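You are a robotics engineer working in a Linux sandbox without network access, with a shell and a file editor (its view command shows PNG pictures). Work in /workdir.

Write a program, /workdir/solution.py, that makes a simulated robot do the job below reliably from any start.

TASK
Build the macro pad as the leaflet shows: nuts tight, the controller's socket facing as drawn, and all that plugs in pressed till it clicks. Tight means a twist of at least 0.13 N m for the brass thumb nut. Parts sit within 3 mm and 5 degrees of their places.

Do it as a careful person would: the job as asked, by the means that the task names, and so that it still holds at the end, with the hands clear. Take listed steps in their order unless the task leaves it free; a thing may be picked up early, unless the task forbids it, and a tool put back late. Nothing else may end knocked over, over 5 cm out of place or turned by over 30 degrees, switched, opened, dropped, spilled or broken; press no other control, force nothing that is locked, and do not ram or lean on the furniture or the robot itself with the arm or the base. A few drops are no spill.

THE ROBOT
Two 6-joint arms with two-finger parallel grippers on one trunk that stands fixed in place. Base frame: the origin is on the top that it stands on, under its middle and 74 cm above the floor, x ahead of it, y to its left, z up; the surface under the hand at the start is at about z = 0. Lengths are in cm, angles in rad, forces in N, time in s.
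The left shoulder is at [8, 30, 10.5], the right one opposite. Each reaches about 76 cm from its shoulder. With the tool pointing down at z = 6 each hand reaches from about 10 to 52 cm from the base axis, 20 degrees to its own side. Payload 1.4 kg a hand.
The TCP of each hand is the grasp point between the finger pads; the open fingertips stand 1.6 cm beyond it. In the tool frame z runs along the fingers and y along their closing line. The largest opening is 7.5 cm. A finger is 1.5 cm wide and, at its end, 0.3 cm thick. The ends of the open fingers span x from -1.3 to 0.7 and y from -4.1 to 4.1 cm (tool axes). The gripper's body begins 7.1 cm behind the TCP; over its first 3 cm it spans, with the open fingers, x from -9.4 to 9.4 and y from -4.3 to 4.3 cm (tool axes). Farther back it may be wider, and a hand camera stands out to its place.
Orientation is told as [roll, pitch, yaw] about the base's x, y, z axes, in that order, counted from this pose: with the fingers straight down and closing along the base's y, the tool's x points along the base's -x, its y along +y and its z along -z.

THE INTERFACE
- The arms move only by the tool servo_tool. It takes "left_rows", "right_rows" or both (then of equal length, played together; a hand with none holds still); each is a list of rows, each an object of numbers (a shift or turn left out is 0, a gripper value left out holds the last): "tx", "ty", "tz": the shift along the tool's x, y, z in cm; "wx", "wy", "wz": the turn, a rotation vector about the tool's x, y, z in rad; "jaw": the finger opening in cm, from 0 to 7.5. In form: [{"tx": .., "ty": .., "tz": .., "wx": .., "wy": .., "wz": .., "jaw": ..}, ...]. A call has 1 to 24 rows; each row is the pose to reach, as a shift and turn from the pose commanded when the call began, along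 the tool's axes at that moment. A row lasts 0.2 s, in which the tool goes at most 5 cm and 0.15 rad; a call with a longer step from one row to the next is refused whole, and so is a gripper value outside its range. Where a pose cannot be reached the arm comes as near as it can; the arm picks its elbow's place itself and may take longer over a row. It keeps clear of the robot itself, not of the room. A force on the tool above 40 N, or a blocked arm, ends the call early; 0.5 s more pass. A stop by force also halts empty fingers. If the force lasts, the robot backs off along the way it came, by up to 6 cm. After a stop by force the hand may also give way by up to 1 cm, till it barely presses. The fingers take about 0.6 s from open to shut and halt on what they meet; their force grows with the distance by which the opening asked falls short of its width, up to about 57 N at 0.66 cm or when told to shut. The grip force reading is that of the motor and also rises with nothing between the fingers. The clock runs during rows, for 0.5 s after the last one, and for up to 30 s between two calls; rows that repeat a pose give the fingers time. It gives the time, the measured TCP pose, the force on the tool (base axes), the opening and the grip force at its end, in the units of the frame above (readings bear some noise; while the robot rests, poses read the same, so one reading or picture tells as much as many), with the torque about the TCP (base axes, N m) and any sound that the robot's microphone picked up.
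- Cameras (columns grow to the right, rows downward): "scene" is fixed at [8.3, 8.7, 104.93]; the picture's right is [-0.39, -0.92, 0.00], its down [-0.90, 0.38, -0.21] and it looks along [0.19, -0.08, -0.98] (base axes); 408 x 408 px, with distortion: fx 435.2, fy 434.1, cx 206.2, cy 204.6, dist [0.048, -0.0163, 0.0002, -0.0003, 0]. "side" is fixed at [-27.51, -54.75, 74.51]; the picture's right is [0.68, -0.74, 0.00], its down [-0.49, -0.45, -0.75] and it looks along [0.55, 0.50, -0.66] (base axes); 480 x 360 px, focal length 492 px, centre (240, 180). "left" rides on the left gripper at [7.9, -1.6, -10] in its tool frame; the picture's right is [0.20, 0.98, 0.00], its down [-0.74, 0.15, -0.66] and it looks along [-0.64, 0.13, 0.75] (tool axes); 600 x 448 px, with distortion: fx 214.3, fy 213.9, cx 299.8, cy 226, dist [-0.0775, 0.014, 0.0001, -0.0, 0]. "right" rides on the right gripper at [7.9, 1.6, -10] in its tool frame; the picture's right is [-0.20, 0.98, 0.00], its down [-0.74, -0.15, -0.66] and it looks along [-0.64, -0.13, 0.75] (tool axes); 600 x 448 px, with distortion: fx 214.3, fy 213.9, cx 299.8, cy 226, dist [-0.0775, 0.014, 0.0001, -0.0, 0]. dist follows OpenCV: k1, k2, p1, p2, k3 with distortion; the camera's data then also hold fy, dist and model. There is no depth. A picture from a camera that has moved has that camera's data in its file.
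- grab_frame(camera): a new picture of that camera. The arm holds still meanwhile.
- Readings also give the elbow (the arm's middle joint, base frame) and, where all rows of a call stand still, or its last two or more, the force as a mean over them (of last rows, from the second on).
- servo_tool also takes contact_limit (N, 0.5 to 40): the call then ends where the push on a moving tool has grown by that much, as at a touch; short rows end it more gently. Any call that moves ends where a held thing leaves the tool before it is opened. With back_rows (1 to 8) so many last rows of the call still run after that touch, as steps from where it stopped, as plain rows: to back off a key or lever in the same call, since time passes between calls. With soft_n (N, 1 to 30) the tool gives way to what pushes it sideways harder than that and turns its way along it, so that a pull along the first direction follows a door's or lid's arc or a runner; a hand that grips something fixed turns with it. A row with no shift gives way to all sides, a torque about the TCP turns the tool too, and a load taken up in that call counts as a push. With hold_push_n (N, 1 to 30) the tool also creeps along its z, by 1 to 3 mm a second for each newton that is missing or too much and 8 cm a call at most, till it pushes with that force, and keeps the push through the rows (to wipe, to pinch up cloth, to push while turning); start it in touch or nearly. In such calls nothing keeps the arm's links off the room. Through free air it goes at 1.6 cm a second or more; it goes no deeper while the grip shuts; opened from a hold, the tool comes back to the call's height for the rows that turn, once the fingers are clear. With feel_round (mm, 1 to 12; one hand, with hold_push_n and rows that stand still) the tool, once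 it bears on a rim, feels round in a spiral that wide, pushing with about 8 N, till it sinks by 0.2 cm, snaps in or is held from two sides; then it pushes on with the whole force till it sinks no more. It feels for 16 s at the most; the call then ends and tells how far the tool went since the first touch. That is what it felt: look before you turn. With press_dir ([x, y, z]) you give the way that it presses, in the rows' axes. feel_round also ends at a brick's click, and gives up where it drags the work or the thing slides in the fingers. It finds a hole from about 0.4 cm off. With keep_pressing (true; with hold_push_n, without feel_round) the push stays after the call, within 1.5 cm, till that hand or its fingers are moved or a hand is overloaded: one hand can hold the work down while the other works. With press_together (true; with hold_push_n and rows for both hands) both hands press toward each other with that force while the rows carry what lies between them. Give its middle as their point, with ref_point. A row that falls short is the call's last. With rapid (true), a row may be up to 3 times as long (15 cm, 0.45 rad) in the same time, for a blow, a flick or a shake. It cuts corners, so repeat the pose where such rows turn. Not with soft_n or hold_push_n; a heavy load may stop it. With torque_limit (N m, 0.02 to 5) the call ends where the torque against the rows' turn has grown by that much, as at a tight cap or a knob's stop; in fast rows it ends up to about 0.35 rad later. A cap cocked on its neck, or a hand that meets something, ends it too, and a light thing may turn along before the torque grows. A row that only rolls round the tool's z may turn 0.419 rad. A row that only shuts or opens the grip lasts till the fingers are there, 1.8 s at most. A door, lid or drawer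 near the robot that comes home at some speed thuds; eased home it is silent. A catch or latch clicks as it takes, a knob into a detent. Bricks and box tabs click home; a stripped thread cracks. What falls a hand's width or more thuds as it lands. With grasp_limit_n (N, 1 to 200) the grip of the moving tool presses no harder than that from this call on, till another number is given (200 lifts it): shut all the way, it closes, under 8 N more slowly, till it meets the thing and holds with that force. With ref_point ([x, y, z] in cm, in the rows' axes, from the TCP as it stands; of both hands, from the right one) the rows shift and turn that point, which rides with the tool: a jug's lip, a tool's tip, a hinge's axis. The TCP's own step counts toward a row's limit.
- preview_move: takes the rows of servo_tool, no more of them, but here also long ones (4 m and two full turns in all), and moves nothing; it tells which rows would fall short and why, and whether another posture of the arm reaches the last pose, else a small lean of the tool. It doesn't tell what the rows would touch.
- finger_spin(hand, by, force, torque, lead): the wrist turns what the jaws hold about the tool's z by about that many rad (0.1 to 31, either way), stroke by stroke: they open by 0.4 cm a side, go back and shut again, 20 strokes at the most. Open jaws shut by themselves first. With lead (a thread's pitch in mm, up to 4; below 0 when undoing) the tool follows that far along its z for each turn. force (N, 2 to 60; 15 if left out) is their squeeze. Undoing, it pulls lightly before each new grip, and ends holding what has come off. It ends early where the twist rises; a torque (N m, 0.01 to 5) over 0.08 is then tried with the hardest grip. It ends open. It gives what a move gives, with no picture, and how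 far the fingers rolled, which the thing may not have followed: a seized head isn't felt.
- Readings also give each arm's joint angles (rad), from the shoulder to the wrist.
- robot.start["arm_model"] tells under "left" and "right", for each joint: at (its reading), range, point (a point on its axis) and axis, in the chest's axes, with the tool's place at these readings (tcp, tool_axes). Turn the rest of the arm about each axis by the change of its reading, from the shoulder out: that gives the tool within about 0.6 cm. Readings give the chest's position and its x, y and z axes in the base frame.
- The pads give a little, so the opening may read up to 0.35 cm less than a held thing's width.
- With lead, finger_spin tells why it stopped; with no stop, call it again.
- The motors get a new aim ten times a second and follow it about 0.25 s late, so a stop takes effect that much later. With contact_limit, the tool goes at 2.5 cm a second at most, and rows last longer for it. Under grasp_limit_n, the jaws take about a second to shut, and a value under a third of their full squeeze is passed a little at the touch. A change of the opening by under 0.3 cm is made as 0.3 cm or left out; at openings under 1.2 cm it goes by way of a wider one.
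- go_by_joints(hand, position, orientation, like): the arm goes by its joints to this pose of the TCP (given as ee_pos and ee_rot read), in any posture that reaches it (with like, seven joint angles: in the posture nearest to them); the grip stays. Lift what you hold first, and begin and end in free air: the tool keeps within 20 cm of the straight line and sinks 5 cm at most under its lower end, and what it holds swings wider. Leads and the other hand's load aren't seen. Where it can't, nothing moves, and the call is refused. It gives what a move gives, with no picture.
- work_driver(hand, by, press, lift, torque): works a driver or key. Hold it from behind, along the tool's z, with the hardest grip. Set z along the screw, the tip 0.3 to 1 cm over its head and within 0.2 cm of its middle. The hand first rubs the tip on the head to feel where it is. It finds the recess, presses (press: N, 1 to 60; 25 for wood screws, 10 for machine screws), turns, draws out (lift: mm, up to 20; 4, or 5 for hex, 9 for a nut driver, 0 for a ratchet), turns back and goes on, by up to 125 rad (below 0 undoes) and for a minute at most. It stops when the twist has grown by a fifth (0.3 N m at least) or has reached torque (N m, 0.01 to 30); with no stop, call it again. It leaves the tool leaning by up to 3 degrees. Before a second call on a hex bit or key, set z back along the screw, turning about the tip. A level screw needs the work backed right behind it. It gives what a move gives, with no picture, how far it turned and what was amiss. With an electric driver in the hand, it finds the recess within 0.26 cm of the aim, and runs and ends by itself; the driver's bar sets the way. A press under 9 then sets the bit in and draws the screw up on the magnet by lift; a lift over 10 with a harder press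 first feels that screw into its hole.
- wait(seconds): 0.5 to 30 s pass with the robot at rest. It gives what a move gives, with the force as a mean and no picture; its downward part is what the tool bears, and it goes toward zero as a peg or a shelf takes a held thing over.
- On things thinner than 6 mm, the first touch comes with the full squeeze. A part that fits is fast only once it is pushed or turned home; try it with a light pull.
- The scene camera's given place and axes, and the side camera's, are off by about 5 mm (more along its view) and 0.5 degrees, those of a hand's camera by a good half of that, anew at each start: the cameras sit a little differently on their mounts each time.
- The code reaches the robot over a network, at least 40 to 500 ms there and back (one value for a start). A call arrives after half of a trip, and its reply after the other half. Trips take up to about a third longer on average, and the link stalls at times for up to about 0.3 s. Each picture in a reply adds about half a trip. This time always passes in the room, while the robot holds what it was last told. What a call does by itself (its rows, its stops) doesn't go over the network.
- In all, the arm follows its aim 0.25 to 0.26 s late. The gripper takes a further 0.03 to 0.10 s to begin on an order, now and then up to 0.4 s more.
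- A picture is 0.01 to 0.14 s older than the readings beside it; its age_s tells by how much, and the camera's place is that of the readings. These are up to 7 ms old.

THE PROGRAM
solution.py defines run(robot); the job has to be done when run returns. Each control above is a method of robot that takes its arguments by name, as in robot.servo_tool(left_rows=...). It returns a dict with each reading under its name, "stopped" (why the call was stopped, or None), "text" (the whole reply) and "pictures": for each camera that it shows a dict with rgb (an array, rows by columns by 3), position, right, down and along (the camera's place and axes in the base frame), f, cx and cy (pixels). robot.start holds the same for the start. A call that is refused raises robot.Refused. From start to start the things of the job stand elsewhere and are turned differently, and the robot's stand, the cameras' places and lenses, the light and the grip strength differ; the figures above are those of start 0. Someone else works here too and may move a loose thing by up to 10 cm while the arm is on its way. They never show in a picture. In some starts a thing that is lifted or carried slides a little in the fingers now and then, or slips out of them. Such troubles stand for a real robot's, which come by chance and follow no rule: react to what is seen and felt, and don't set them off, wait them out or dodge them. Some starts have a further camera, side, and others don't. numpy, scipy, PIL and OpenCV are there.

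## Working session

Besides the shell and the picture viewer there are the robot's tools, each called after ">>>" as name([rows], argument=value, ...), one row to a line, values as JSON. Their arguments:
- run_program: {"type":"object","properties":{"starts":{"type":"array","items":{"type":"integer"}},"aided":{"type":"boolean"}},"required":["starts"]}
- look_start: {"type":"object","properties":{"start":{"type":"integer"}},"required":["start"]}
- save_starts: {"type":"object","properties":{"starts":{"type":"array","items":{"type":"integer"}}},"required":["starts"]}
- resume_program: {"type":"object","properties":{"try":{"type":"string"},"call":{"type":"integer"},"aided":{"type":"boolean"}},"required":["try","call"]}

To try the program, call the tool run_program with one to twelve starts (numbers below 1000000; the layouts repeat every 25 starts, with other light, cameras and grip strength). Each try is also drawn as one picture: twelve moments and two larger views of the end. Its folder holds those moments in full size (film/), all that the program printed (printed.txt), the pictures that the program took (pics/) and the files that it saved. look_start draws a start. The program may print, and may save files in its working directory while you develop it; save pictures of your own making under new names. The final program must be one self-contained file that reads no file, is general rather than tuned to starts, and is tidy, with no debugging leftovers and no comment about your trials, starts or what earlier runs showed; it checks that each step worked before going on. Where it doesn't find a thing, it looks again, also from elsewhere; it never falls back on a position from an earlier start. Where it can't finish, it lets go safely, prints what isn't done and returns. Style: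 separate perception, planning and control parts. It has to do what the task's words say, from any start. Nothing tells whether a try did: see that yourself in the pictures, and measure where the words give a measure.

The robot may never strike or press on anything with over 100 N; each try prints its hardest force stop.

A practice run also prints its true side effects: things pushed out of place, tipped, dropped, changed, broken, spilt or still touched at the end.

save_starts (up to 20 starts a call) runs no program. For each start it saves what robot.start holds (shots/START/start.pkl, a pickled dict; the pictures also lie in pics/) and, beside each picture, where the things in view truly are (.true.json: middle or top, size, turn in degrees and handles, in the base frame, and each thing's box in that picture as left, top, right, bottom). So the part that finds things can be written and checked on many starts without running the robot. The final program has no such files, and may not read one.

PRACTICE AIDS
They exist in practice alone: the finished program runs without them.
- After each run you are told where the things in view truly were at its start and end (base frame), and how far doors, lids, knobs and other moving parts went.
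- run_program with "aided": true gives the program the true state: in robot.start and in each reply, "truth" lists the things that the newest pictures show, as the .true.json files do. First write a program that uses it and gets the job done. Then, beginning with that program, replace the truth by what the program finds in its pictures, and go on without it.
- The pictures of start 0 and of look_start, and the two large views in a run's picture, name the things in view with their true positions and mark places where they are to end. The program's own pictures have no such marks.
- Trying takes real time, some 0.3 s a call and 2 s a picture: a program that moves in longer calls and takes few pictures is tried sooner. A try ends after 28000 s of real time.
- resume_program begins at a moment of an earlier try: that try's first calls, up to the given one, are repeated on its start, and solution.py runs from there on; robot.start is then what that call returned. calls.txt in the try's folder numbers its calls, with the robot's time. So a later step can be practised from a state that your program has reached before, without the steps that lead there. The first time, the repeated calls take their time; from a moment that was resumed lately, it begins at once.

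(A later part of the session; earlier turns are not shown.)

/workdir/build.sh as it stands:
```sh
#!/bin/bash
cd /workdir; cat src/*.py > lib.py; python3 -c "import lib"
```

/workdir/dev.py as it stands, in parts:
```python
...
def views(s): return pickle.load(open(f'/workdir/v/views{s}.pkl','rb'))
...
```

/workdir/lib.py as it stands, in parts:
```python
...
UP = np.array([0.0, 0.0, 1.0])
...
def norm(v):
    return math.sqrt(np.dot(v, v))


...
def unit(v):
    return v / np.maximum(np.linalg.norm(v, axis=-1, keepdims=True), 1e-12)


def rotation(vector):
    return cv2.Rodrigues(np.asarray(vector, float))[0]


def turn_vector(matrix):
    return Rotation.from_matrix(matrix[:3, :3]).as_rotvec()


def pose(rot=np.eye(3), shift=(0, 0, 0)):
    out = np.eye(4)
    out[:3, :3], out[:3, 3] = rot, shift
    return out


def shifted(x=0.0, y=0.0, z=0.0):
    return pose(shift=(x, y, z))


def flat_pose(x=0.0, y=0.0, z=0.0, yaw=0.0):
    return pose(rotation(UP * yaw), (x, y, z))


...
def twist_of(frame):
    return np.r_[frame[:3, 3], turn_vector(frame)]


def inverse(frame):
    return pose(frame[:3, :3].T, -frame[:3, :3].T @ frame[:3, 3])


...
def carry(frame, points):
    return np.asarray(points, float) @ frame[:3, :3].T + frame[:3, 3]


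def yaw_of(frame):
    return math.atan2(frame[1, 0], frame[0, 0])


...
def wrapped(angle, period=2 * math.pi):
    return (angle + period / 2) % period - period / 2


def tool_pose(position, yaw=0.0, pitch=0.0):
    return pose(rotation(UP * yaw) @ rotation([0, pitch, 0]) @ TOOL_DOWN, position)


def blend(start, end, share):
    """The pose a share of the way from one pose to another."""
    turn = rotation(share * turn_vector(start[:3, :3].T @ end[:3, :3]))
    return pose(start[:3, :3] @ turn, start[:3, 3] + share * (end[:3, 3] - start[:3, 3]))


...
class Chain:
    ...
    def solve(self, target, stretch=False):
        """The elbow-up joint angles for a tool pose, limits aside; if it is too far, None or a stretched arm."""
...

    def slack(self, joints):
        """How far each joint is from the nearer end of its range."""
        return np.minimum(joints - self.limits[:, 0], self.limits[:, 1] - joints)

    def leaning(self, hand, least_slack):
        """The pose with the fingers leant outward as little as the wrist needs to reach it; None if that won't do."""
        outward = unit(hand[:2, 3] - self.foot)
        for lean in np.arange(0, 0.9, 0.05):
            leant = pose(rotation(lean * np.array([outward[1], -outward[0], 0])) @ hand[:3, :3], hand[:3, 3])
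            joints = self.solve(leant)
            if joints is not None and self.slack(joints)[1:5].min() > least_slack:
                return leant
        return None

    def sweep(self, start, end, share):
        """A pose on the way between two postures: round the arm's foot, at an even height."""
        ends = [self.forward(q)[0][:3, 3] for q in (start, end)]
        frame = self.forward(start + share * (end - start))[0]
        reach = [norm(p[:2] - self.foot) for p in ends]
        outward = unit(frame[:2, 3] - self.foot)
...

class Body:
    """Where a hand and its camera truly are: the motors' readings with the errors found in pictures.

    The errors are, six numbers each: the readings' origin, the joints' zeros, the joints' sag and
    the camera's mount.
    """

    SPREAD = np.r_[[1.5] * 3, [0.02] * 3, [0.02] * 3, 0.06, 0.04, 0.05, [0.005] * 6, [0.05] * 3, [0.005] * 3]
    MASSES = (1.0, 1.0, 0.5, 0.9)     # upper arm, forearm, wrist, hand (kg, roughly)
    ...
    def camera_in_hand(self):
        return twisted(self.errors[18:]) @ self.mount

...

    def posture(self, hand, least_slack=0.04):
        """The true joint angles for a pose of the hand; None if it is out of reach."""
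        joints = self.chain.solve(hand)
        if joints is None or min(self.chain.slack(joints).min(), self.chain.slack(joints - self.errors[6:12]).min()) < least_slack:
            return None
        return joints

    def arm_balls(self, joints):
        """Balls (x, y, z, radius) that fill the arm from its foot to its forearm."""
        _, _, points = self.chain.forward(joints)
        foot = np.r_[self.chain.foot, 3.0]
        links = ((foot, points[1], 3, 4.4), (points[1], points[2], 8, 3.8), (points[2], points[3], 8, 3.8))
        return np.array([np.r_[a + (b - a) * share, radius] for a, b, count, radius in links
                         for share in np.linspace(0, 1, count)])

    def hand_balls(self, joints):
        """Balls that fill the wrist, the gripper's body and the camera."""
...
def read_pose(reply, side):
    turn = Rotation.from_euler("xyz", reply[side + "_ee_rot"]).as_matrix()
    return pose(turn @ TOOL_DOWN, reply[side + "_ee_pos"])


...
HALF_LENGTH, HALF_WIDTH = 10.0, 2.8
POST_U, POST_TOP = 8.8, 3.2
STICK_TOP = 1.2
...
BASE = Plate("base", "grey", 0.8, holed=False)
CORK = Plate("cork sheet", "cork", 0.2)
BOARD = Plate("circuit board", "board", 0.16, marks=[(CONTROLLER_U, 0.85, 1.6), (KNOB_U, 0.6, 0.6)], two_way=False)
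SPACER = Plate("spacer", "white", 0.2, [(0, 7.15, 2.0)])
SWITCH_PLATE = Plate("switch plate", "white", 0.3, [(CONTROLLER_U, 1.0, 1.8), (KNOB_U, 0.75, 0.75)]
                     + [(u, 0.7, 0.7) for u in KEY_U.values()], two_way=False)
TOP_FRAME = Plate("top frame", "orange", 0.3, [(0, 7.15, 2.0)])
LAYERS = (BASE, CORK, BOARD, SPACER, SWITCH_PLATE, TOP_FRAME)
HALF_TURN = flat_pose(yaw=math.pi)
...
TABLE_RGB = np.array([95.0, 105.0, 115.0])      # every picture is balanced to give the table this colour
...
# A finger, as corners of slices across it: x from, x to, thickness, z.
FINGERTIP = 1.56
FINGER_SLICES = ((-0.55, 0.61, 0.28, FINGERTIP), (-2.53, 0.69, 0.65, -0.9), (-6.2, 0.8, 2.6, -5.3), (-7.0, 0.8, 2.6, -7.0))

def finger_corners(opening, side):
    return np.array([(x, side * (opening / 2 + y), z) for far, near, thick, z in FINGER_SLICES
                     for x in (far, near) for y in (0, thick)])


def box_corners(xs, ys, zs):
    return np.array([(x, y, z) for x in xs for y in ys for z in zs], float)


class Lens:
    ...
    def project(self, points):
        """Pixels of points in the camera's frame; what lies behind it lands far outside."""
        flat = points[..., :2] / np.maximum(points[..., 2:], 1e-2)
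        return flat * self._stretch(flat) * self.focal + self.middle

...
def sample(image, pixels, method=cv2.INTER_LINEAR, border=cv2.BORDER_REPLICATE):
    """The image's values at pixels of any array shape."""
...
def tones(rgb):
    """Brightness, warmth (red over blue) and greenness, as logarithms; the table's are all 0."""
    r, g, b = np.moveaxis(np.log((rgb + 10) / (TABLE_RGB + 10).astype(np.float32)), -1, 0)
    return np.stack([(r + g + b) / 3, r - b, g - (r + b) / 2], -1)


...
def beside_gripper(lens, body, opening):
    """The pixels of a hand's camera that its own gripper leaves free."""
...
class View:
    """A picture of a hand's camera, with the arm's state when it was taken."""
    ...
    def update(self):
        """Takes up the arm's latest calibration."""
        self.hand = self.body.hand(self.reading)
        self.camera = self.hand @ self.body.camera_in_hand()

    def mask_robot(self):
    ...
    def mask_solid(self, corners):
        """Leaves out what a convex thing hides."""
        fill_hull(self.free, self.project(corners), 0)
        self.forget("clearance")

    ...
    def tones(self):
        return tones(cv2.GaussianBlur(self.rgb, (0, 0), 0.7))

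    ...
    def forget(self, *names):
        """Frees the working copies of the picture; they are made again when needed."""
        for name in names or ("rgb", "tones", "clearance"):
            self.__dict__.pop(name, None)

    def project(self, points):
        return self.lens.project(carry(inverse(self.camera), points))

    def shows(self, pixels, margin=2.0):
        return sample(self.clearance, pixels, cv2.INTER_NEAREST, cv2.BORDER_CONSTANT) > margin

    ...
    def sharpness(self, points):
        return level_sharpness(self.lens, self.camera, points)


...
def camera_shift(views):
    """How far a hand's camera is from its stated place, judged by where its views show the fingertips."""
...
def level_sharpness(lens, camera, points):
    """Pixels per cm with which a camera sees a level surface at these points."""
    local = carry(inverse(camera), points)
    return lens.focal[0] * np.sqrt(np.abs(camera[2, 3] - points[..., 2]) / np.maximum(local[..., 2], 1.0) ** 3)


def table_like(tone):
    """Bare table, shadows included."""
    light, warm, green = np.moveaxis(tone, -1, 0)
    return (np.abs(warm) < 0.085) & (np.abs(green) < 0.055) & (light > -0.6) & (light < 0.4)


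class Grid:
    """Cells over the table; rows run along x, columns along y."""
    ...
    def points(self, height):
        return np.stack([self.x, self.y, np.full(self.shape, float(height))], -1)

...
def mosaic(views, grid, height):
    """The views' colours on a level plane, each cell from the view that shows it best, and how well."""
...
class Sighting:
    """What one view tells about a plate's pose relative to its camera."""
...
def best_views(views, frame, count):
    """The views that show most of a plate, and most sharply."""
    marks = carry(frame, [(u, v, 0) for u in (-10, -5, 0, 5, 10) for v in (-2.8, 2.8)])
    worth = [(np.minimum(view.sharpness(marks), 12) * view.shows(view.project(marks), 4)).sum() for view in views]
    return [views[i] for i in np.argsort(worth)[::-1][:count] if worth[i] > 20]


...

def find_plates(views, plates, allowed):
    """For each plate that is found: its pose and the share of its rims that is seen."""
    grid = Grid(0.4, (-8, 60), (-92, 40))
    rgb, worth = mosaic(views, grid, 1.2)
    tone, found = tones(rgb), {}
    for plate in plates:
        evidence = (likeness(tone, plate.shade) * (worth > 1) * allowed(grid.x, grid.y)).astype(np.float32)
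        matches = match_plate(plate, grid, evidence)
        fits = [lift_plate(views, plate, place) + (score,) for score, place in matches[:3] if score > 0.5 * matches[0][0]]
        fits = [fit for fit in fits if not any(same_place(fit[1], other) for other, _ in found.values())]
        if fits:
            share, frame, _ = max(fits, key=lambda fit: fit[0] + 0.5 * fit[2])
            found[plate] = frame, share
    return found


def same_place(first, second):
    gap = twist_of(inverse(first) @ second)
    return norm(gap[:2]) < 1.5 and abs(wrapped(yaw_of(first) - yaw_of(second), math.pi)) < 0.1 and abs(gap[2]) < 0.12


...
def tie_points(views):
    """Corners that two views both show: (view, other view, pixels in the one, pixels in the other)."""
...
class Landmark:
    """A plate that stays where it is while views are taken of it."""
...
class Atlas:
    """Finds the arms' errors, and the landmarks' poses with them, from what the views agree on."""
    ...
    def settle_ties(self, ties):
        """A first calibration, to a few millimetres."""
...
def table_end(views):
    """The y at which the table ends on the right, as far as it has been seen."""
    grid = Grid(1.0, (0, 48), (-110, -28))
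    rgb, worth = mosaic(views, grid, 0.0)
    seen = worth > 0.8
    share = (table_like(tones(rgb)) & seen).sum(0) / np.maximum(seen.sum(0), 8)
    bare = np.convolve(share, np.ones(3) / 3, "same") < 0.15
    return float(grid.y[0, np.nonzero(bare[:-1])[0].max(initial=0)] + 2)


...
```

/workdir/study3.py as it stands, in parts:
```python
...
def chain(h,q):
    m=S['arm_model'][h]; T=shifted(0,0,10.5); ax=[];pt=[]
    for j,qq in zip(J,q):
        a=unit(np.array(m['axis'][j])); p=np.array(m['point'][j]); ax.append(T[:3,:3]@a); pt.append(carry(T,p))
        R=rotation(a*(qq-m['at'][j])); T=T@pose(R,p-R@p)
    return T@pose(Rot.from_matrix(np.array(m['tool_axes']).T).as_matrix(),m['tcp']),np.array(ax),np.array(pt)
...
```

```bash
cd /workdir
python3 - <<'E'
p='src/20_kinematics.py'; s=open(p).read()
a=s.index("    def leaning(self"); b=s.index("class Body:")
s=s[:a].rstrip()+"\n\n\n"+s[b:]
a=s.index("    def posture(self"); b=s.index("    def arm_balls")
s=s[:a]+'''    def slack(self, joints):
        """How far each joint is from the nearer end of its range, truly or by its reading."""
        return np.minimum(self.chain.slack(joints), self.chain.slack(joints - self.errors[6:12]))

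    def posture(self, hand, least_slack=0.04):
        """The true joint angles for a pose of the hand; None if it is out of reach."""
        joints = self.chain.solve(hand)
        return joints if joints is not None and self.slack(joints).min() > least_slack else None

    def leaning(self, hand, most=0.9):
        """The pose with the fingers leant outward as little as is needed to reach it; None if that won't do."""
        outward = unit(hand[:2, 3] - self.chain.foot)
        for lean in np.arange(0, most + 0.01, 0.05):
            leant = pose(rotation(lean * np.array([outward[1], -outward[0], 0])) @ hand[:3, :3], hand[:3, 3])
            if self.posture(leant, 0.02) is not None:
                return leant
        return None

'''+s[b:]
open(p,'w').write(s)
p='src/10_geometry.py'; s=open(p).read()
s=s.replace('''def blend(''','''def hand_yaw(hand):
    return math.atan2(-hand[0, 1], hand[1, 1])


def levelled(frame, height):
    return flat_pose(frame[0, 3], frame[1, 3], height, yaw_of(frame))


def blend(''')
open(p,'w').write(s)
p='src/30_view.py'; s=open(p).read()
s=s.replace("FINGERTIP = 1.56\n","WIDE_OPEN, FINGERTIP = 7.5, 1.56\n")
open(p,'w').write(s)
E
cat > src/40_scene.py <<'E'
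# ================================================================ perception: the whole table

def table_end(views):
    """The y at which the table ends on the right, as far as it has been seen."""
    grid = Grid(1.0, (0, 48), (-110, -28))
    rgb, worth = mosaic(views, grid, 0.0)
    seen = worth > 0.8
    share = (table_like(tones(rgb)) & seen).sum(0) / np.maximum(seen.sum(0), 8)
    bare = np.convolve(share, np.ones(3) / 3, "same") < 0.15
    return float(grid.y[0, np.nonzero(bare[:-1])[0].max(initial=0)] + 2)


def plate_corners(plate, frame, margin=0.0):
    long, wide = HALF_LENGTH + margin, HALF_WIDTH + margin
    return carry(frame, box_corners((-long, long), (-wide, wide), (0, -plate.thickness)))


class Scene:
    """All that the views have told about the table."""

    def __init__(self, bodies):
        self.atlas = Atlas(bodies)
        self.views = self.atlas.views
        self.marks = {}              # plate: Landmark, for plates that lie open to view
        self.table_end = -40.0       # y of the table's right edge; other furniture stands beyond it
        self.kit_end = 40.0          # y beyond which things belong to another job

    def in_kit(self, x, y):
        return (x > -3) & (y > self.table_end) & (y < self.kit_end)

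    def calibrate(self):
        """Finds the arms' errors and the plates in the views of a first survey."""
        for body in self.atlas.bodies:
            body.mount = shifted(*camera_shift([view for view in self.views if view.body is body])) @ body.mount
        for view in self.views:
            view.update()
            view.mask_robot()
        self.atlas.settle_ties(tie_points(self.views))
        self.table_end = table_end(self.views)
        self.find((TOP_FRAME,), self.views)
        if TOP_FRAME in self.marks:
            self.kit_end = self.marks[TOP_FRAME].frame[1, 3] + 14
        self.find((SWITCH_PLATE, BOARD, SPACER, CORK, BASE), self.views)
        for _ in range(2):
            for plate, mark in self.marks.items():
                mark.sightings = []
                for view in best_views(self.views, mark.frame, 12):
                    self._sight(view, plate, 0.3)
            self.atlas.settle(4)
        for view in self.views:
            view.forget()

    def find(self, plates, views):
        """Searches the views for these plates."""
        others = [mark.frame for plate, mark in self.marks.items() if plate not in plates]
        for plate, (frame, share) in find_plates(views, plates, lambda x, y: self.in_kit(x, y) & (x < 50), others).items():
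            if share > 0.45:
                self.note(plate, frame, (plate.thickness,) if plate is BASE else (STICK_TOP + plate.thickness,))

    def note(self, plate, frame, rest_heights):
        self.marks[plate] = Landmark(frame, rest_heights)
        self.atlas.landmarks.append(self.marks[plate])

    def _sight(self, view, plate, spread):
        mark = self.marks[plate]
        sighting = Sighting(view, plate, mark.frame, spread * np.array([1, 1, 1, 0.1, 0.07, 0.07]))
        if sighting.good:
            mark.sightings.append(sighting)
        return sighting

    def add(self, view):
        """Takes in a new view; gives its sightings of the plates."""
        self.views.append(view)
        shown = [plate for plate, mark in self.marks.items() if best_views([view], mark.frame, 1)]
        sightings = {plate: self._sight(view, plate, 0.2) for plate in shown}
        if any(sighting.good for sighting in sightings.values()):
            self.atlas.settle(1)
        for old in self.views[-8:-3]:
            old.forget()
        return sightings

    def vacant(self, points, views=None):
        """Whether some view sees bare table through each of these points."""
        seen = np.zeros(np.shape(points)[:-1], bool)
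        for view in self.views if views is None else views:
            fresh = "bare" not in view.__dict__
            seen |= (sample(view.bare, view.project(points), cv2.INTER_NEAREST, cv2.BORDER_CONSTANT) > 0) \
                & (view.sharpness(points) > 4)
            if fresh and view not in self.views[-3:]:
                view.forget()
        return seen


E
python3 - <<'E'
p='/workdir/src/32_plates.py'; s=open(p).read()
s=s.replace("def find_plates(views, plates, allowed):","def find_plates(views, plates, allowed, taken):")
s=s.replace("""        fits = [fit for fit in fits if not any(same_place(fit[1], other) for other, _ in found.values())]
""","""        others = list(taken) + [frame for frame, _ in found.values()]
        fits = [fit for fit in fits if not any(same_place(fit[1], other) for other in others)]
""")
open(p,'w').write(s)
E
cat > src/50_room.py <<'E'
# ================================================================ planning: ways through the air

# The trunk between the arms, as balls (x, y, z, radius).
MAST = np.array([(0, 0, 0, 6.2), (0, 0, 3.5, 6.2), (0, 0, 8, 4.8), (0, 0, 12, 3.8)]
                + [(-0.25 * (z - 12), 0, z, 3.4) for z in range(16, 50, 4)], float)
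LEAFLET_SLOPE = 1.08
CRUISE = 8.6          # the grasp point's height between places
NO_LOAD = np.zeros((0, 4))


def ball_gaps(first, second):
    return np.linalg.norm(first[:, None, :3] - second[:, :3], axis=-1) - first[:, None, 3] - second[:, 3]


def carry_balls(frame, balls):
    return np.c_[carry(frame, balls[:, :3]), balls[:, 3]]


def finger_balls(opening):
    slices = ((0, 0.2, 1.0, 0.6), (-0.7, 0.3, -0.5, 1.3), (-1.6, 0.8, -3, 2.2))
    return np.array([(x, side * (opening / 2 + y), z, radius) for x, y, z, radius in slices for side in (-1, 1)])


class Room:
    """What the arms have to keep clear of, besides the things on the table."""

    def __init__(self, scene):
        self.scene = scene
        self.leaflets = [(47.0, -200.0, 200.0)]      # x of the foot, y from, y to

    def margin(self, balls):
        """The least gap between these balls and the furniture, the leaflets and the trunk."""
        x, y, z, radius = balls.T
        gaps = [y - radius - (self.scene.table_end - 3.0), ball_gaps(balls, MAST)]
        for foot, low, high in self.leaflets:
            front = (foot - x) * math.sin(LEAFLET_SLOPE) + z * math.cos(LEAFLET_SLOPE)
            beside = np.maximum(low - y, y - high)
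            gaps.append(np.where((front > 0) & (beside > 0), np.hypot(front, beside), np.maximum(front, beside)) - radius)
        return min(gap.min() for gap in gaps)

    def clearance(self, body, hand, opening=WIDE_OPEN, load=NO_LOAD, others=NO_LOAD):
        """The least gap of an arm with its hand at this pose to the room, to itself and to other balls."""
        joints = body.posture(hand, 0.015)
        if joints is None:
            return -math.inf
        links, gripper = body.arm_balls(joints), body.hand_balls(joints)
        moving = np.vstack([gripper[:-2], carry_balls(hand, np.vstack([finger_balls(opening), load]))])
        whole = np.vstack([moving, gripper[-2:], links[11:]])
        return min(self.margin(whole), ball_gaps(moving, links[:10]).min(), ball_gaps(whole, others).min(initial=99) - 1.0)


def raised(body, hand, height):
    """The pose above another at this height; where the arm can't get there, as high as it can."""
    for level in np.arange(height, hand[2, 3], -1.0):
        higher = body.leaning(shifted(z=level - hand[2, 3]) @ hand, 0.2)
        if higher is not None:
            return higher
    return hand


def sweep(body, start, end, inner=None):
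    """Poses from one pose to another round the arm's foot, by way of an inner radius if one is given."""
    def polar(hand):
        away = hand[:2, 3] - body.chain.foot
        bearing = math.atan2(away[1], away[0])
        return np.array([norm(away), bearing, hand[2, 3], wrapped(hand_yaw(hand) - bearing)])

    marks = [polar(start), polar(end)]
    leans = [pose(rotation(-UP * hand_yaw(hand)) @ hand[:3, :3]) for hand in (start, end)]
    if inner is not None:
        marks[1:1] = [np.r_[inner, mark[1], max(mark[2], CRUISE), mark[3]] for mark in marks]
    legs = [max(math.hypot(b[0] - a[0], (b[1] - a[1]) * max(a[0], b[0]), b[2] - a[2]) / 4.0,
                abs(b[1] + b[3] - a[1] - a[3]) / 0.135, abs(b[3] - a[3]) / 0.2, 1e-3) for a, b in zip(marks, marks[1:])]
    count = math.ceil(max(sum(legs), norm(turn_vector(inverse(leans[0]) @ leans[1])) / 0.1))
    stations, path = np.cumsum([0] + legs) / sum(legs), []
    for share in np.arange(1, count) / count:
        reach, bearing, height, turn = (np.interp(share, stations, values) for values in np.array(marks).T)
        spot = body.chain.foot + reach * np.array([math.cos(bearing), math.sin(bearing)])
        hand = flat_pose(*spot, height, bearing + turn) @ blend(*leans, share)
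        leant = body.leaning(hand)
        path.append(hand if leant is None else leant)
    return path + [end]


def route(room, body, start, goal, opening=WIDE_OPEN, load=NO_LOAD, others=NO_LOAD):
    """Poses that lead up from the start, across and down to the goal; None if no way is clear."""
    def clear(hand):
        return room.clearance(body, hand, opening, load, others)

    def sag(hand):
        return CRUISE - 3.6 - carry(hand, load[:, :3])[:, 2].min(initial=99)

    first, last = raised(body, start, CRUISE), raised(body, goal, CRUISE)
    needed = min(2.0, max(clear(first), 0.0), clear(last)) - 0.4
    if needed < -0.4:
        return None
    ways = []
    for inner in (None, 30.0, 22.0):
        path = sweep(body, first, last, inner)
        lack = max(max(needed - clear(hand), sag(hand) - max(sag(first), sag(last), 0)) for hand in path)
        ways.append((lack, [first] + path + [goal]))
        if lack <= 0:
            break
    lack, path = min(ways, key=lambda way: way[0])
    return path if lack < 1.0 else None


class Survey:
    """Chooses the places to look from, so that the table is seen twice and from many postures."""

    GOOD = 4.5      # pixels per cm

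    def __init__(self, room):
        self.room, self.grid = room, Grid(2.0)
        self.points = self.grid.points(0.5)
        self.seen = np.zeros(self.grid.shape)
        self.candidates, self.rolls = {}, {"left": [], "right": []}

    def _cover(self, lens, camera, clear):
        pixels = lens.project(carry(inverse(camera), self.points))
        steep = camera[2, 3] / np.linalg.norm(self.points - camera[:3, 3], axis=-1)
        return clear(pixels) & (level_sharpness(lens, camera, self.points) * steep > self.GOOD)

    def add(self, view):
        self.rolls[view.body.side].append(view.body.joints(view.reading)[5])
        self.seen += self._cover(view.lens, view.camera, lambda pixels: view.shows(pixels, 12))

    def _prepare(self, body, lens):
        free = cv2.erode(beside_gripper(lens, body, WIDE_OPEN), np.ones((25, 25)), borderValue=0)
        found = []
        for reach, bearing, turn, pitch in itertools.product(
                (17, 25, 33, 39), np.radians(np.arange(-100, 101, 20)), (-1.7, -0.85, 0, 0.85, 1.7), (0.25, 0)):
            spot = body.chain.foot + reach * np.array([math.cos(bearing), math.sin(bearing)])
            hand = tool_pose([*spot, 11.5], bearing + turn, pitch)
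            joints = body.posture(hand, 0.06)
            if joints is not None:
                cover = self._cover(lens, hand @ body.camera_in_hand(),
                                    lambda pixels: sample(free, pixels, cv2.INTER_NEAREST, cv2.BORDER_CONSTANT) > 0)
                found.append((hand, joints, cover))
        return found

    def next_way(self, body, lens, start, others, wanted, least_gain):
        """The way to the pose that shows most of the wanted cells still unseen; None if none is worth it."""
        if body.side not in self.candidates:
            self.candidates[body.side] = self._prepare(body, lens)
        need = np.select([self.seen == 0, self.seen == 1], [1.0, 0.3]) * wanted
        need *= (self.grid.y > self.room.scene.table_end) & (np.hypot(self.grid.x, self.grid.y) > 7)
        options, here = self.candidates[body.side], body.chain.solve(start, stretch=True)
        gains = np.array([need[cover].sum() for _, _, cover in options])
        effort = np.array([1 + 0.12 * np.abs(joints - here).max()
                           + 0.3 * (np.abs(self.rolls[body.side] - joints[5]) < 0.6).sum() for _, joints, _ in options])
        for index in np.argsort(-gains / effort):
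            hand = options[index][0]
            if gains[index] >= least_gain and self.room.clearance(body, hand, others=others) > 3.5:
                way = route(self.room, body, start, hand, others=others)
                if way is not None:
                    del options[index]
                    return way
        return None


E
cat > src/55_grasps.py <<'E'
# ================================================================ planning: grasps

PLATE_OPENING = 2 * HALF_WIDTH + 1.2
PLATE_BITE = 0.5      # how far the fingertips reach past the middle of a plate's edge, if the table lets them


def fingertips(opening):
    return np.vstack([finger_corners(opening, side)[:4] for side in (-1, 1)])


def finger_sweep(opening, width):
    """Points that the fingers' ends take up as they come down open and shut on a thing this wide."""
    across = (width / 2 + 0.35, opening / 2 + 0.1, opening / 2 + 0.5)
    return np.array([(x, side * y, z) for x, z in ((-0.6, 1.4), (0, 1.4), (0.65, 1.4), (-1.2, 0.7), (0.7, 0.7))
                     for y in across for side in (-1, 1)])


def plate_balls(grasp):
    """Balls that fill a held plate, in the hand's frame."""
    return carry_balls(inverse(grasp), np.array([(u, v, 0, 1.2) for u in np.linspace(-9, 9, 7) for v in (-1.8, 1.8)]))


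def plate_grasps(plate, frame):
    """Ways to take a plate by its long edges, the handiest first: (cost, the hand in the plate's frame)."""
    grasps = []
    for turn, pitch, u in itertools.product((0, math.pi), (0, -0.2, 0.2, -0.4, 0.4, -0.6, 0.6), (0, -1.2, 1.2, -2.4, 2.4)):
        grasp = shifted(u, 0, -plate.thickness / 2) @ tool_pose([0, 0, 0], turn, pitch) @ shifted(z=PLATE_BITE - FINGERTIP)
        sunk = max(0.0, -carry(frame @ grasp, fingertips(PLATE_OPENING))[:, 2].min())
        grasp = shifted(z=sunk / frame[2, 2]) @ grasp
        grasps.append((3 * abs(pitch) + 0.3 * abs(u) + 2 * sunk, grasp))
    return sorted(grasps, key=lambda option: option[0])


E
cat > src/60_arm.py <<'E'
# ================================================================ control: one arm

ROW_KEYS = ("tx", "ty", "tz", "wx", "wy", "wz")


class Trouble(Exception):
    """A step did not work."""


class Arm:
    """One arm, moved to true poses of its hand."""

    def __init__(self, robot, side):
        self.robot, self.side = robot, side
        self.body = Body(side, robot.start)
        self.table_colour = TABLE_RGB
        self.other = None
        self.load = NO_LOAD
        self._note(robot.start)

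    def _note(self, reply):
        self.reading = read_pose(reply, self.side)
        self.opening = reply[self.side + "_width"]
        self.reply = reply
        return reply

    @property
    def hand(self):
        return self.body.hand(self.reading)

    def balls(self):
        joints = self.body.joints(self.reading)
        return np.vstack([self.body.arm_balls(joints), self.body.hand_balls(joints),
                          carry_balls(self.hand, finger_balls(self.opening))])

    def view_of(self, picture):
        balls = np.vstack([self.body.arm_balls(self.body.joints(self.reading)), self.other.balls(), MAST])
        view = View(picture, self.body, self.reading, self.opening, balls, self.table_colour)
        self.table_colour = view.table
        return view

    def look(self):
        return self.view_of(self.robot.grab_frame(camera=self.side)["pictures"][self.side])

    def play(self, rows, **options):
        return self._note(self.robot.servo_tool(**{self.side + "_rows": rows}, **options))

    def follow(self, hands, jaw=None, stride=4.2, **options):
        """Moves the hand through these poses; False if it was stopped."""
        steps, last = [], self.reading
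        for goal in map(self.body.reading_for, hands):
            gap = twist_of(inverse(last) @ goal)
            count = math.ceil(max(norm(gap[:3]) / stride, norm(gap[3:]) / 0.146) - 1e-3)
            steps += [blend(last, goal, (i + 1) / count) for i in range(count)]
            last = goal
        while steps:
            gap = twist_of(inverse(self.reading) @ steps[0])
            count = math.ceil(max(norm(gap[:3]) / 4.9, norm(gap[3:]) / 0.148))
            steps[:0] = [blend(self.reading, steps[0], i / count) for i in range(1, count)]
            batch, steps = steps[:24], steps[24:]
            rows = [dict(zip(ROW_KEYS, twist_of(inverse(self.reading) @ step).tolist())) for step in batch]
            if jaw is not None:
                rows = [dict(row, jaw=float(jaw)) for row in rows]
            if self.play(rows, **options)["stopped"] or norm(self.reading[:3, 3] - batch[-1][:3, 3]) > 4:
                return False
        return True

    def miss(self, hand, lever=3.0):
        """How far the hand is from a pose, counting a turn by what it does at the lever's end."""
        gap = twist_of(inverse(self.hand) @ hand)
        return math.hypot(norm(gap[:3]), lever * norm(gap[3:]))

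    def settle(self, hand, within=0.12, lever=3.0, tries=3):
        """Corrects the hand's pose till it is near enough."""
        for _ in range(tries):
            if self.miss(hand, lever) > within:
                self.follow([hand], stride=1.5)

    def set_jaw(self, opening, **options):
        self.play([{"jaw": float(opening)}], **options)


E
cat > src/70_job.py <<'E'
# ================================================================ control: the job

class Builder:
    def __init__(self, robot):
        self.right, self.left = self.arms = Arm(robot, "right"), Arm(robot, "left")
        self.right.other, self.left.other = self.left, self.right
        self.scene = Scene([arm.body for arm in self.arms])
        self.room = Room(self.scene)
        self.first_views = [arm.view_of(robot.start["pictures"][arm.side]) for arm in self.arms]
        self.lens = self.first_views[0].lens

    def travel(self, arm, goal, jaw=None):
        opening = max(arm.opening, jaw or 0)
        way = route(self.room, arm.body, arm.hand, goal, opening, arm.load, arm.other.balls())
        if way is None or not arm.follow(way, jaw):
            raise Trouble("the way is blocked")

    def park(self, arm):
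        outward = 1 if arm is self.left else -1
        for bearing in outward * np.radians([45, 30, 15, 0]):
            spot = arm.body.chain.foot + 22 * np.array([math.cos(bearing), math.sin(bearing)])
            hand = tool_pose([*spot, 11], bearing)
            if self.room.clearance(arm.body, hand) > 3.5 or bearing == 0:
                if norm(arm.hand[:3, 3] - hand[:3, 3]) > 5:
                    self.travel(arm, hand, WIDE_OPEN)
                return

    def survey(self):
        survey, scene = Survey(self.room), self.scene
        x, y = survey.grid.x, survey.grid.y
        for view in self.first_views:
            survey.add(view)
            scene.views.append(view)
        for arm, wanted, gain, most in ((self.left, (y > -6) & (y < 28), 4, 5), (self.right, y < 8, 14, 11)):
            for _ in range(most):
                scene.table_end = table_end(scene.views)
                way = survey.next_way(arm.body, self.lens, arm.hand, arm.other.balls(), wanted & (x > 1) & (x < 54), gain)
                if way is None:
                    break
                arm.follow(way)
                scene.views.append(arm.look())
                survey.add(scene.views[-1])
            if arm is self.left:
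                self.park(arm)
        scene.calibrate()
E
./build.sh; cat > solution.py <<'E'
import sys; sys.path.insert(0,'/workdir')
from lib import *
import pickle,time
np.set_printoptions(suppress=True,linewidth=200,precision=2)
log=open('log.txt','w',buffering=1)
def P(*a): print(*a,file=log)
def show(f): return f"{f[:3,3]} yaw {np.degrees(yaw_of(f)):.1f} lean {np.degrees(f[2,:2])}"
def run(robot):
    B=Builder(robot); B.survey(); S=B.scene; B.room.leaflets=[(50.,-200,200)]
    pickle.dump((S,[a.body for a in B.arms]),open('scene.pkl','wb'))
    for p,m in S.marks.items(): P(p.name,show(m.frame),len(m.sightings))
    pad=levelled(S.marks[BASE].frame,0); top=BASE; height=BASE.thickness
    def txt(a): r=a.reply; return f"stopped={r['stopped']} w={a.opening} gf={r[a.side+'_finger_force']} F={r[a.side+'_contact_force']} t={r['t']}"
    for plate in LAYERS[1:]:
        P('=====',plate.name)
        def plan():
            frame=S.marks[plate].frame; best=None
            for cost,g in plate_grasps(plate,frame):
                if best and cost>best[0]: break
                for arm in B.arms:
                    if B.room.clearance(arm.body,frame@g,PLATE_OPENING)<.3 or arm.body.posture(shifted(z=3)@frame@g) is None: continue
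                    for flip in ((np.eye(4),HALF_TURN) if plate is not SWITCH_PLATE else (np.eye(4),)):
                        t=pad@flip@shifted(z=height+plate.thickness)
                        if min(B.room.clearance(arm.body,shifted(z=z)@t@g) for z in (0,4))<.3: continue
                        c=cost+.3*(~S.vacant(carry(frame@g,finger_sweep(PLATE_OPENING,5.6)))).sum()+.3*(arm is B.left)
                        if best is None or c<best[0]: best=(c,arm,g,flip)
            return best
        best=plan()
        if best is None: P('no plan'); return
        c,arm,g,flip=best; P(arm.side,c,show(g))
        if plate is BOARD: pad=pad@flip; flip=np.eye(4)
        B.park(arm.other)
        B.travel(arm,raised(arm.body,S.marks[plate].frame@g,CRUISE),PLATE_OPENING)
        sg=S.add(arm.look())[plate]; P('seen',sg.agreeing,sg.shown,show(sg.frame)); P('mark',show(S.marks[plate].frame))
        frame=sg.frame; h=frame@g; low=carry(h,fingertips(PLATE_OPENING))[:,2].min()
        arm.follow([h@shifted(z=-1.5)]); arm.settle(h@shifted(z=-1.2),.15)
        arm.follow([h],stride=.7); P('down',txt(arm),twist_of(inverse(h)@arm.hand),low)
        if low<.15:
            arm.play([{}]*3,hold_push_n=2); P('touch',txt(arm),twist_of(inverse(h)@arm.hand),carry(arm.hand,fingertips(PLATE_OPENING))[:,2])
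        arm.set_jaw(0,grasp_limit_n=15); P('grip',txt(arm),twist_of(inverse(h)@arm.hand))
        held=inverse(arm.hand)@frame; del S.marks[plate]
        arm.follow([shifted(z=1)@arm.hand,shifted(z=3)@arm.hand],stride=1); arm.load=plate_balls(inverse(held)); P('lifted',txt(arm))
        if arm.opening<5: P('lost'); arm.look(); return
        t=pad@flip@shifted(z=height+plate.thickness)
        side=np.sign(arm.body.mount[1,3]); over=t@inverse(held)
        B.travel(arm,raised(arm.body,shifted(*(-side*6*over[:3,1]))@over,7.5))
        v=arm.look()
        sg=Sighting(v,plate,v.hand@held,[.3,.1,.2,.03,.05,.03],(8,5,3,2,2)); P('in hand',sg.agreeing,sg.shown,twist_of(inverse(v.hand@held)@sg.frame)*[1,1,1,57,57,57])
        held=inverse(v.hand)@sg.frame
        v.mask_solid(plate_corners(plate,sg.frame,.1))
        sp=S.add(v)[top]; P('pad',sp.agreeing,sp.shown,show(sp.frame)); P('mark',show(S.marks[top].frame))
        f=S.marks[top].frame; f=f if abs(wrapped(yaw_of(f)-yaw_of(pad)))<1.5 else f@HALF_TURN
        pad=levelled(f,0); t=pad@flip@shifted(z=height+plate.thickness); goal=t@inverse(held)
        above=POST_TOP-height+.6
        arm.follow([shifted(z=above+1.2)@goal,shifted(z=above+.4)@goal],stride=2); arm.settle(shifted(z=above)@goal,.12,9)
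        P('hover',twist_of(inverse(t)@arm.hand@held)*[1,1,1,57,57,57])
        tips=carry(goal,fingertips(5.5))[:,2].min(); end=max(height+.1-tips,.1)
        arm.follow([shifted(z=end)@goal],stride=.5); P('placed',end,txt(arm),twist_of(inverse(t)@arm.hand@held)*[1,1,1,57,57,57])
        v=arm.look(); sg=Sighting(v,plate,v.hand@held,[.3,.1,.2,.03,.05,.03],(8,5,3,2,2)); P('in hand',sg.agreeing,sg.shown,twist_of(inverse(v.hand@held)@sg.frame)*[1,1,1,57,57,57])
        arm.set_jaw(6.8); arm.load=NO_LOAD
        arm.follow([raised(arm.body,arm.hand,CRUISE)]); del S.marks[top]
        v=arm.look(); sg=Sighting(v,plate,t,[.3,.3,.3,.05,.05,.05],(8,5,3,2,2)); P('result',sg.agreeing,sg.shown,twist_of(inverse(t)@sg.frame)*[1,1,1,57,57,57])
        height+=plate.thickness; top=plate; S.note(plate,sg.frame,(height,)); S.add(v)
    pickle.dump((S,[a.body for a in B.arms],pad),open('scene2.pkl','wb'))
E
```

```text
(no output)
```

>>> run_program(starts=[12,10])

```text
start 12: the program ran to its end; ended at 175 s after 126 calls; force stops 0; side effects: none; picture: runs/011_start12/film.png
truly, at the start (base frame, cm): macro pad base middle [23.3, -21.1, 1.6], turned -94.0 degrees; cork sheet middle [37.9, -17.9, 1.3], turned -94.0 degrees; green circuit board middle [20.6, -40.8, 1.1], turned -15.0 degrees; white spacer middle [39.6, -41.5, 1.3], turned -90.0 degrees; macro pad switch plate middle [25.9, 5.5, 1.4], turned -93.0 degrees; orange top frame middle [39.0, 4.8, 1.4], turned -94.0 degrees; brass thumb nut middle [33.3, -52.8, 0.7], turned -49.0 degrees; brass thumb nut middle [53.6, 3.1, 0.7], turned -166.0 degrees; blue controller board middle [31.1, -14.9, 0.6], turned -28.0 degrees; small display middle [10.3, 2.8, 0.5], turned -77.0 degrees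; red key switch middle [6.6, -16.7, 0.8], turned 135.0 degrees; green key switch middle [46.6, -0.2, 0.8], turned -54.0 degrees; blue key switch middle [29.2, -50.3, 0.8], turned 29.0 degrees; red keycap middle [31.2, -23.3, 0.6], turned 169.0 degrees; yellow keycap middle [49.8, 4.0, 0.6], turned -80.0 degrees; green keycap middle [12.0, -7.8, 0.6], turned 2.0 degrees
truly, at the end (base frame, cm): macro pad base middle [23.3, -21.1, 1.6], turned -94.0 degrees; cork sheet middle [23.3, -21.1, 1.0], turned -94.0 degrees; green circuit board middle [23.4, -21.1, 2.1], turned 86.0 degrees; white spacer middle [23.3, -21.1, 1.3], turned -94.0 degrees; macro pad switch plate middle [23.3, -21.1, 1.6], turned 86.0 degrees; orange top frame middle [23.4, -21.1, 1.9], turned -94.0 degrees; brass thumb nut middle [33.3, -52.8, 0.7], turned -49.0 degrees; brass thumb nut middle [53.6, 3.1, 0.7], turned -166.0 degrees; blue controller board middle [31.1, -14.9, 0.6], turned -28.0 degrees; small display middle [10.3, 2.8, 0.5], turned -77.0 degrees; red key switch middle [6.6, -16.7, 0.8], turned 135.0 degrees; yellow key switch middle [22.6, -49.5, 0.8], turned -178.0 degrees; green key switch middle [46.6, -0.2, 0.8], turned -54.0 degrees; blue key switch middle [29.2, -50.3, 0.8], turned 29.0 degrees; red keycap middle [31.2, -23.3, 0.6], turned 169.0 degrees; yellow keycap middle [49.8, 4.0, 0.6], turned -80.0 degrees

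start 10: the program ran to its end; ended at 194 s after 121 calls; force stops 0; side effects: none; picture: runs/011_start10/film.png
truly, at the start (base frame, cm): macro pad base middle [24.6, -29.7, 1.6], turned -88.0 degrees; cork sheet middle [39.6, -28.0, 1.3], turned -90.0 degrees; green circuit board middle [15.7, -50.1, 2.0], turned 38.0 degrees; white spacer middle [39.6, -51.5, 1.3], turned -90.0 degrees; macro pad switch plate middle [22.6, -7.4, 1.4], turned -90.0 degrees; orange top frame middle [41.7, -4.9, 1.4], turned -106.0 degrees; brass thumb nut middle [47.2, -50.2, 0.7], turned 61.0 degrees; brass thumb nut middle [3.6, -9.4, 0.7], turned -62.0 degrees; small display middle [32.3, -54.8, 0.5], turned 84.0 degrees; red key switch middle [18.2, -22.0, 0.8], turned -158.0 degrees; yellow key switch middle [32.5, -32.1, 0.8], turned 124.0 degrees; green key switch middle [30.2, -41.1, 0.8], turned 73.0 degrees; blue key switch middle [14.7, -29.3, 0.8], turned -179.0 degrees; red keycap middle [33.9, -36.7, 0.6], turned -78.0 degrees; yellow keycap middle [30.9, -27.5, 0.6], turned -95.0 degrees; green keycap middle [28.8, -16.6, 0.6], turned 100.0 degrees
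truly, at the end (base frame, cm): macro pad base middle [24.6, -29.7, 1.6], turned -88.0 degrees; cork sheet middle [24.6, -29.7, 1.0], turned -88.0 degrees; green circuit board middle [24.6, -29.7, 2.1], turned -88.0 degrees; white spacer middle [24.6, -29.7, 1.3], turned -88.0 degrees; macro pad switch plate middle [24.6, -29.7, 2.0], turned 92.0 degrees; orange top frame middle [24.6, -29.7, 2.2], turned -88.0 degrees; brass thumb nut middle [47.2, -50.2, 0.7], turned 61.0 degrees; brass thumb nut middle [3.6, -9.4, 0.7], turned -62.0 degrees; small display middle [32.3, -54.8, 0.5], turned 84.0 degrees; red key switch middle [18.2, -22.0, 0.8], turned -158.0 degrees; yellow key switch middle [32.5, -32.1, 0.8], turned 124.0 degrees; green key switch middle [30.2, -41.1, 0.8], turned 73.0 degrees; blue key switch middle [14.7, -29.3, 0.8], turned -179.0 degrees; red keycap middle [33.9, -36.7, 0.6], turned -78.0 degrees; yellow keycap middle [30.9, -27.5, 0.6], turned -95.0 degrees; green keycap middle [28.8, -16.6, 0.6], turned 100.0 degrees
```

```bash
cd /workdir && cat runs/011_start12/log.txt
```

```text
top frame [38.98  4.88  1.49] yaw 86.1 lean [-0.02  0.  ] 7
switch plate [25.81  5.53  1.5 ] yaw -92.7 lean [-0.02 -0.35] 6
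circuit board [ 20.69 -40.94   0.11] yaw -15.2 lean [0.07 0.13] 12
spacer [ 39.75 -41.52   1.4 ] yaw 90.2 lean [-0.06 -0.13] 9
cork sheet [ 37.88 -17.91   1.4 ] yaw 86.2 lean [0.15 0.14] 9
base [ 23.34 -21.21   0.83] yaw 85.9 lean [0.08 0.11] 12
===== cork sheet
right 0.8999999999999999 [0.   0.   0.96] yaw 180.0 lean [0. 0.]
seen 142 146 [ 37.7  -17.79   1.39] yaw 86.4 lean [ 0.04 -0.06]
mark [ 37.89 -17.88   1.4 ] yaw 86.2 lean [0.12 0.14]
down stopped=None w=6.81 gf=0.2 F=[-0.9, 0.0, 1.6] t=71.9 [-0.13 -0.12 -0.33  0.01 -0.   -0.  ] 0.7901724125779164
grip stopped=None w=5.55 gf=14.3 F=[0.5, -0.3, -0.4] t=73.5 [-0.24  0.06 -0.08 -0.   -0.   -0.  ]
lifted stopped=None w=5.55 gf=13.6 F=[-0.4, -0.2, -0.7] t=74.9
in hand 96 99 [ 0.01  0.11 -0.   -0.16 -0.1   0.08]
pad 43 43 [ 23.37 -21.18   0.82] yaw 85.9 lean [0.12 0.08]
mark [ 23.34 -21.17   0.83] yaw 85.9 lean [0.1 0.1]
hover [ 0.04 -0.05  3.   -0.19  0.12  0.14]
placed 0.4259011256990738 stopped=None w=5.55 gf=14.1 F=[0.1, -0.3, 0.4] t=82.6 [ 0.01 -0.09  0.61  0.02 -0.29  0.1 ]
in hand 92 99 [-0.   -0.01  0.01  0.52  0.06  0.  ]
result 129 132 [ 0.04  0.13  0.1  -0.37  0.31  0.18]
===== circuit board
right 1.6571074768405227 [2.4  0.   1.45] yaw 180.0 lean [0. 0.]
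seen 113 113 [ 20.65 -40.81   0.14] yaw -15.5 lean [-0.34 -0.  ]
mark [ 20.68 -40.87   0.12] yaw -15.4 lean [0.08 0.08]
down stopped=None w=6.85 gf=0.1 F=[-0.7, 0.2, 0.2] t=92.1 [ 0.11  0.04 -0.02  0.   -0.    0.  ] 0.010480868795989418
touch stopped=None w=6.85 gf=0.0 F=[0.2, 0.3, 2.5] t=93.3 [ 0.09  0.04  0.01  0.   -0.    0.  ] [ 0.01  0.01  0.01  0.01 -0.   -0.    0.    0.  ]
grip stopped=None w=5.51 gf=10.0 F=[0.3, -0.9, 3.2] t=95.1 [ 0.05  0.08 -0.02  0.    0.   -0.  ]
lifted stopped=None w=5.55 gf=10.5 F=[-0.1, -0.1, -0.8] t=96.7
in hand 80 83 [ 0.29  0.11 -0.02 -0.45 -0.57  0.39]
pad 43 43 [ 23.35 -21.09   1.03] yaw 86.0 lean [-0.   -0.09]
mark [ 23.3  -21.08   1.04] yaw 85.9 lean [-0.02 -0.04]
hover [-0.04 -0.02  2.88 -0.07  0.11 -0.02]
placed 0.1 stopped=None w=5.55 gf=10.2 F=[-1.1, -0.4, 0.3] t=105.0 [ 0.17 -0.08  0.11 -0.07 -0.18  0.1 ]
in hand 80 84 [ 0.02  0.01 -0.   -0.2  -0.12  0.05]
result 108 115 [ 0.02  0.04  0.1  -0.15  0.26  0.09]
===== spacer
right 0.8999999999999999 [0.   0.   0.96] yaw 180.0 lean [0. 0.]
seen 219 223 [ 39.57 -41.64   1.44] yaw 90.0 lean [0.01 0.24]
mark [ 39.73 -41.49   1.4 ] yaw 90.0 lean [-0.14 -0.16]
down stopped=None w=6.85 gf=0.0 F=[0.8, 0.6, 0.4] t=113.3 [-0.03 -0.   -0.11  0.   -0.   -0.01] 0.8248377375874931
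grip stopped=None w=5.55 gf=12.4 F=[-0.1, -0.2, -0.7] t=114.9 [ 0.02  0.04 -0.02 -0.   -0.   -0.  ]
lifted stopped=None w=5.55 gf=12.4 F=[-1.3, 0.6, -0.6] t=116.5
in hand 168 193 [ 0.08  0.09  0.04 -0.14 -0.09  0.05]
pad 48 48 [ 23.38 -21.04   1.17] yaw 86.1 lean [ 0.04 -0.08]
mark [ 23.28 -21.08   1.2 ] yaw 86.0 lean [-0.01 -0.02]
hover [ 0.02  0.06  2.6   0.13  0.04 -0.15]
placed 0.5392745830588295 stopped=None w=5.55 gf=12.4 F=[0.2, -0.3, 0.1] t=123.2 [ 0.01 -0.08  0.54  0.    0.03 -0.14]
in hand 179 193 [ 0.   -0.   -0.01 -0.05 -0.21 -0.03]
result 223 234 [ 0.    0.    0.07 -0.52 -0.03  0.17]
===== switch plate
right 0.0 [0.   0.   0.91] yaw -0.0 lean [0. 0.]
seen 245 245 [25.74  5.39  1.36] yaw -92.7 lean [ 0.16 -0.06]
mark [25.81  5.5   1.48] yaw -92.8 lean [-0.04 -0.37]
down stopped=None w=6.77 gf=0.0 F=[1.2, 3.1, -0.1] t=133.1 [-0.02  0.06 -0.24  0.   -0.    0.  ] 0.7044951636345138
grip stopped=None w=5.59 gf=11.2 F=[-1.3, -2.0, -0.3] t=134.7 [ 0.04  0.17 -0.07  0.   -0.   -0.  ]
lifted stopped=None w=5.59 gf=11.8 F=[-0.6, -0.8, -1.8] t=136.3
in hand 188 209 [-0.1  -0.21  0.16  0.43  0.37  0.44]
pad 94 95 [ 23.43 -21.05   1.38] yaw 86.1 lean [-0.24 -0.04]
mark [ 23.31 -21.05   1.4 ] yaw 86.1 lean [-0.  -0.1]
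hover [ 0.03  0.    2.41  0.42 -0.02 -0.14]
placed 0.5504966796344497 stopped=None w=5.59 gf=11.7 F=[1.3, -0.3, -1.6] t=146.8 [ 0.03 -0.05  0.61 -0.28 -0.15  0.1 ]
in hand 206 211 [-0.03  0.01  0.04 -1.02  0.37 -0.26]
result 245 250 [-0.03 -0.   -0.05  0.07  0.29 -0.24]
===== top frame
right 1.5 [-0.21  0.    0.89] yaw 180.0 lean [-11.38   0.  ]
seen 204 215 [38.95  4.92  1.58] yaw 86.1 lean [0.19 0.07]
mark [38.98  4.85  1.5 ] yaw 86.1 lean [ 0.04 -0.08]
down stopped=None w=6.81 gf=0.1 F=[-2.9, -2.8, -0.1] t=160.5 [ 0.08 -0.11 -0.12  0.   -0.   -0.  ] 0.8098882440838371
grip stopped=None w=5.55 gf=13.7 F=[0.4, -0.4, 0.7] t=162.3 [ 0.02 -0.08  0.03  0.   -0.    0.  ]
lifted stopped=None w=5.55 gf=13.8 F=[-2.6, -2.6, -1.7] t=163.8
in hand 171 192 [-0.17 -0.05 -0.02 -0.35 -0.05 -0.1 ]
pad 139 150 [ 23.36 -21.03   1.7 ] yaw 85.6 lean [ 0.01 -0.27]
mark [ 23.34 -21.06   1.65] yaw 85.8 lean [-0.11 -0.06]
hover [-0.02  0.05  2.06 -0.01  0.01 -0.14]
placed 0.5821166511944662 stopped=None w=5.55 gf=14.4 F=[-0.3, -0.9, 0.7] t=172.2 [ 0.03 -0.08  0.82 -0.07  0.17 -0.04]
in hand 167 190 [-0.01  0.    0.   -0.07 -0.36  0.01]
result 205 211 [-0.02 -0.04  0.1   0.09 -0.11 -0.1 ]
```

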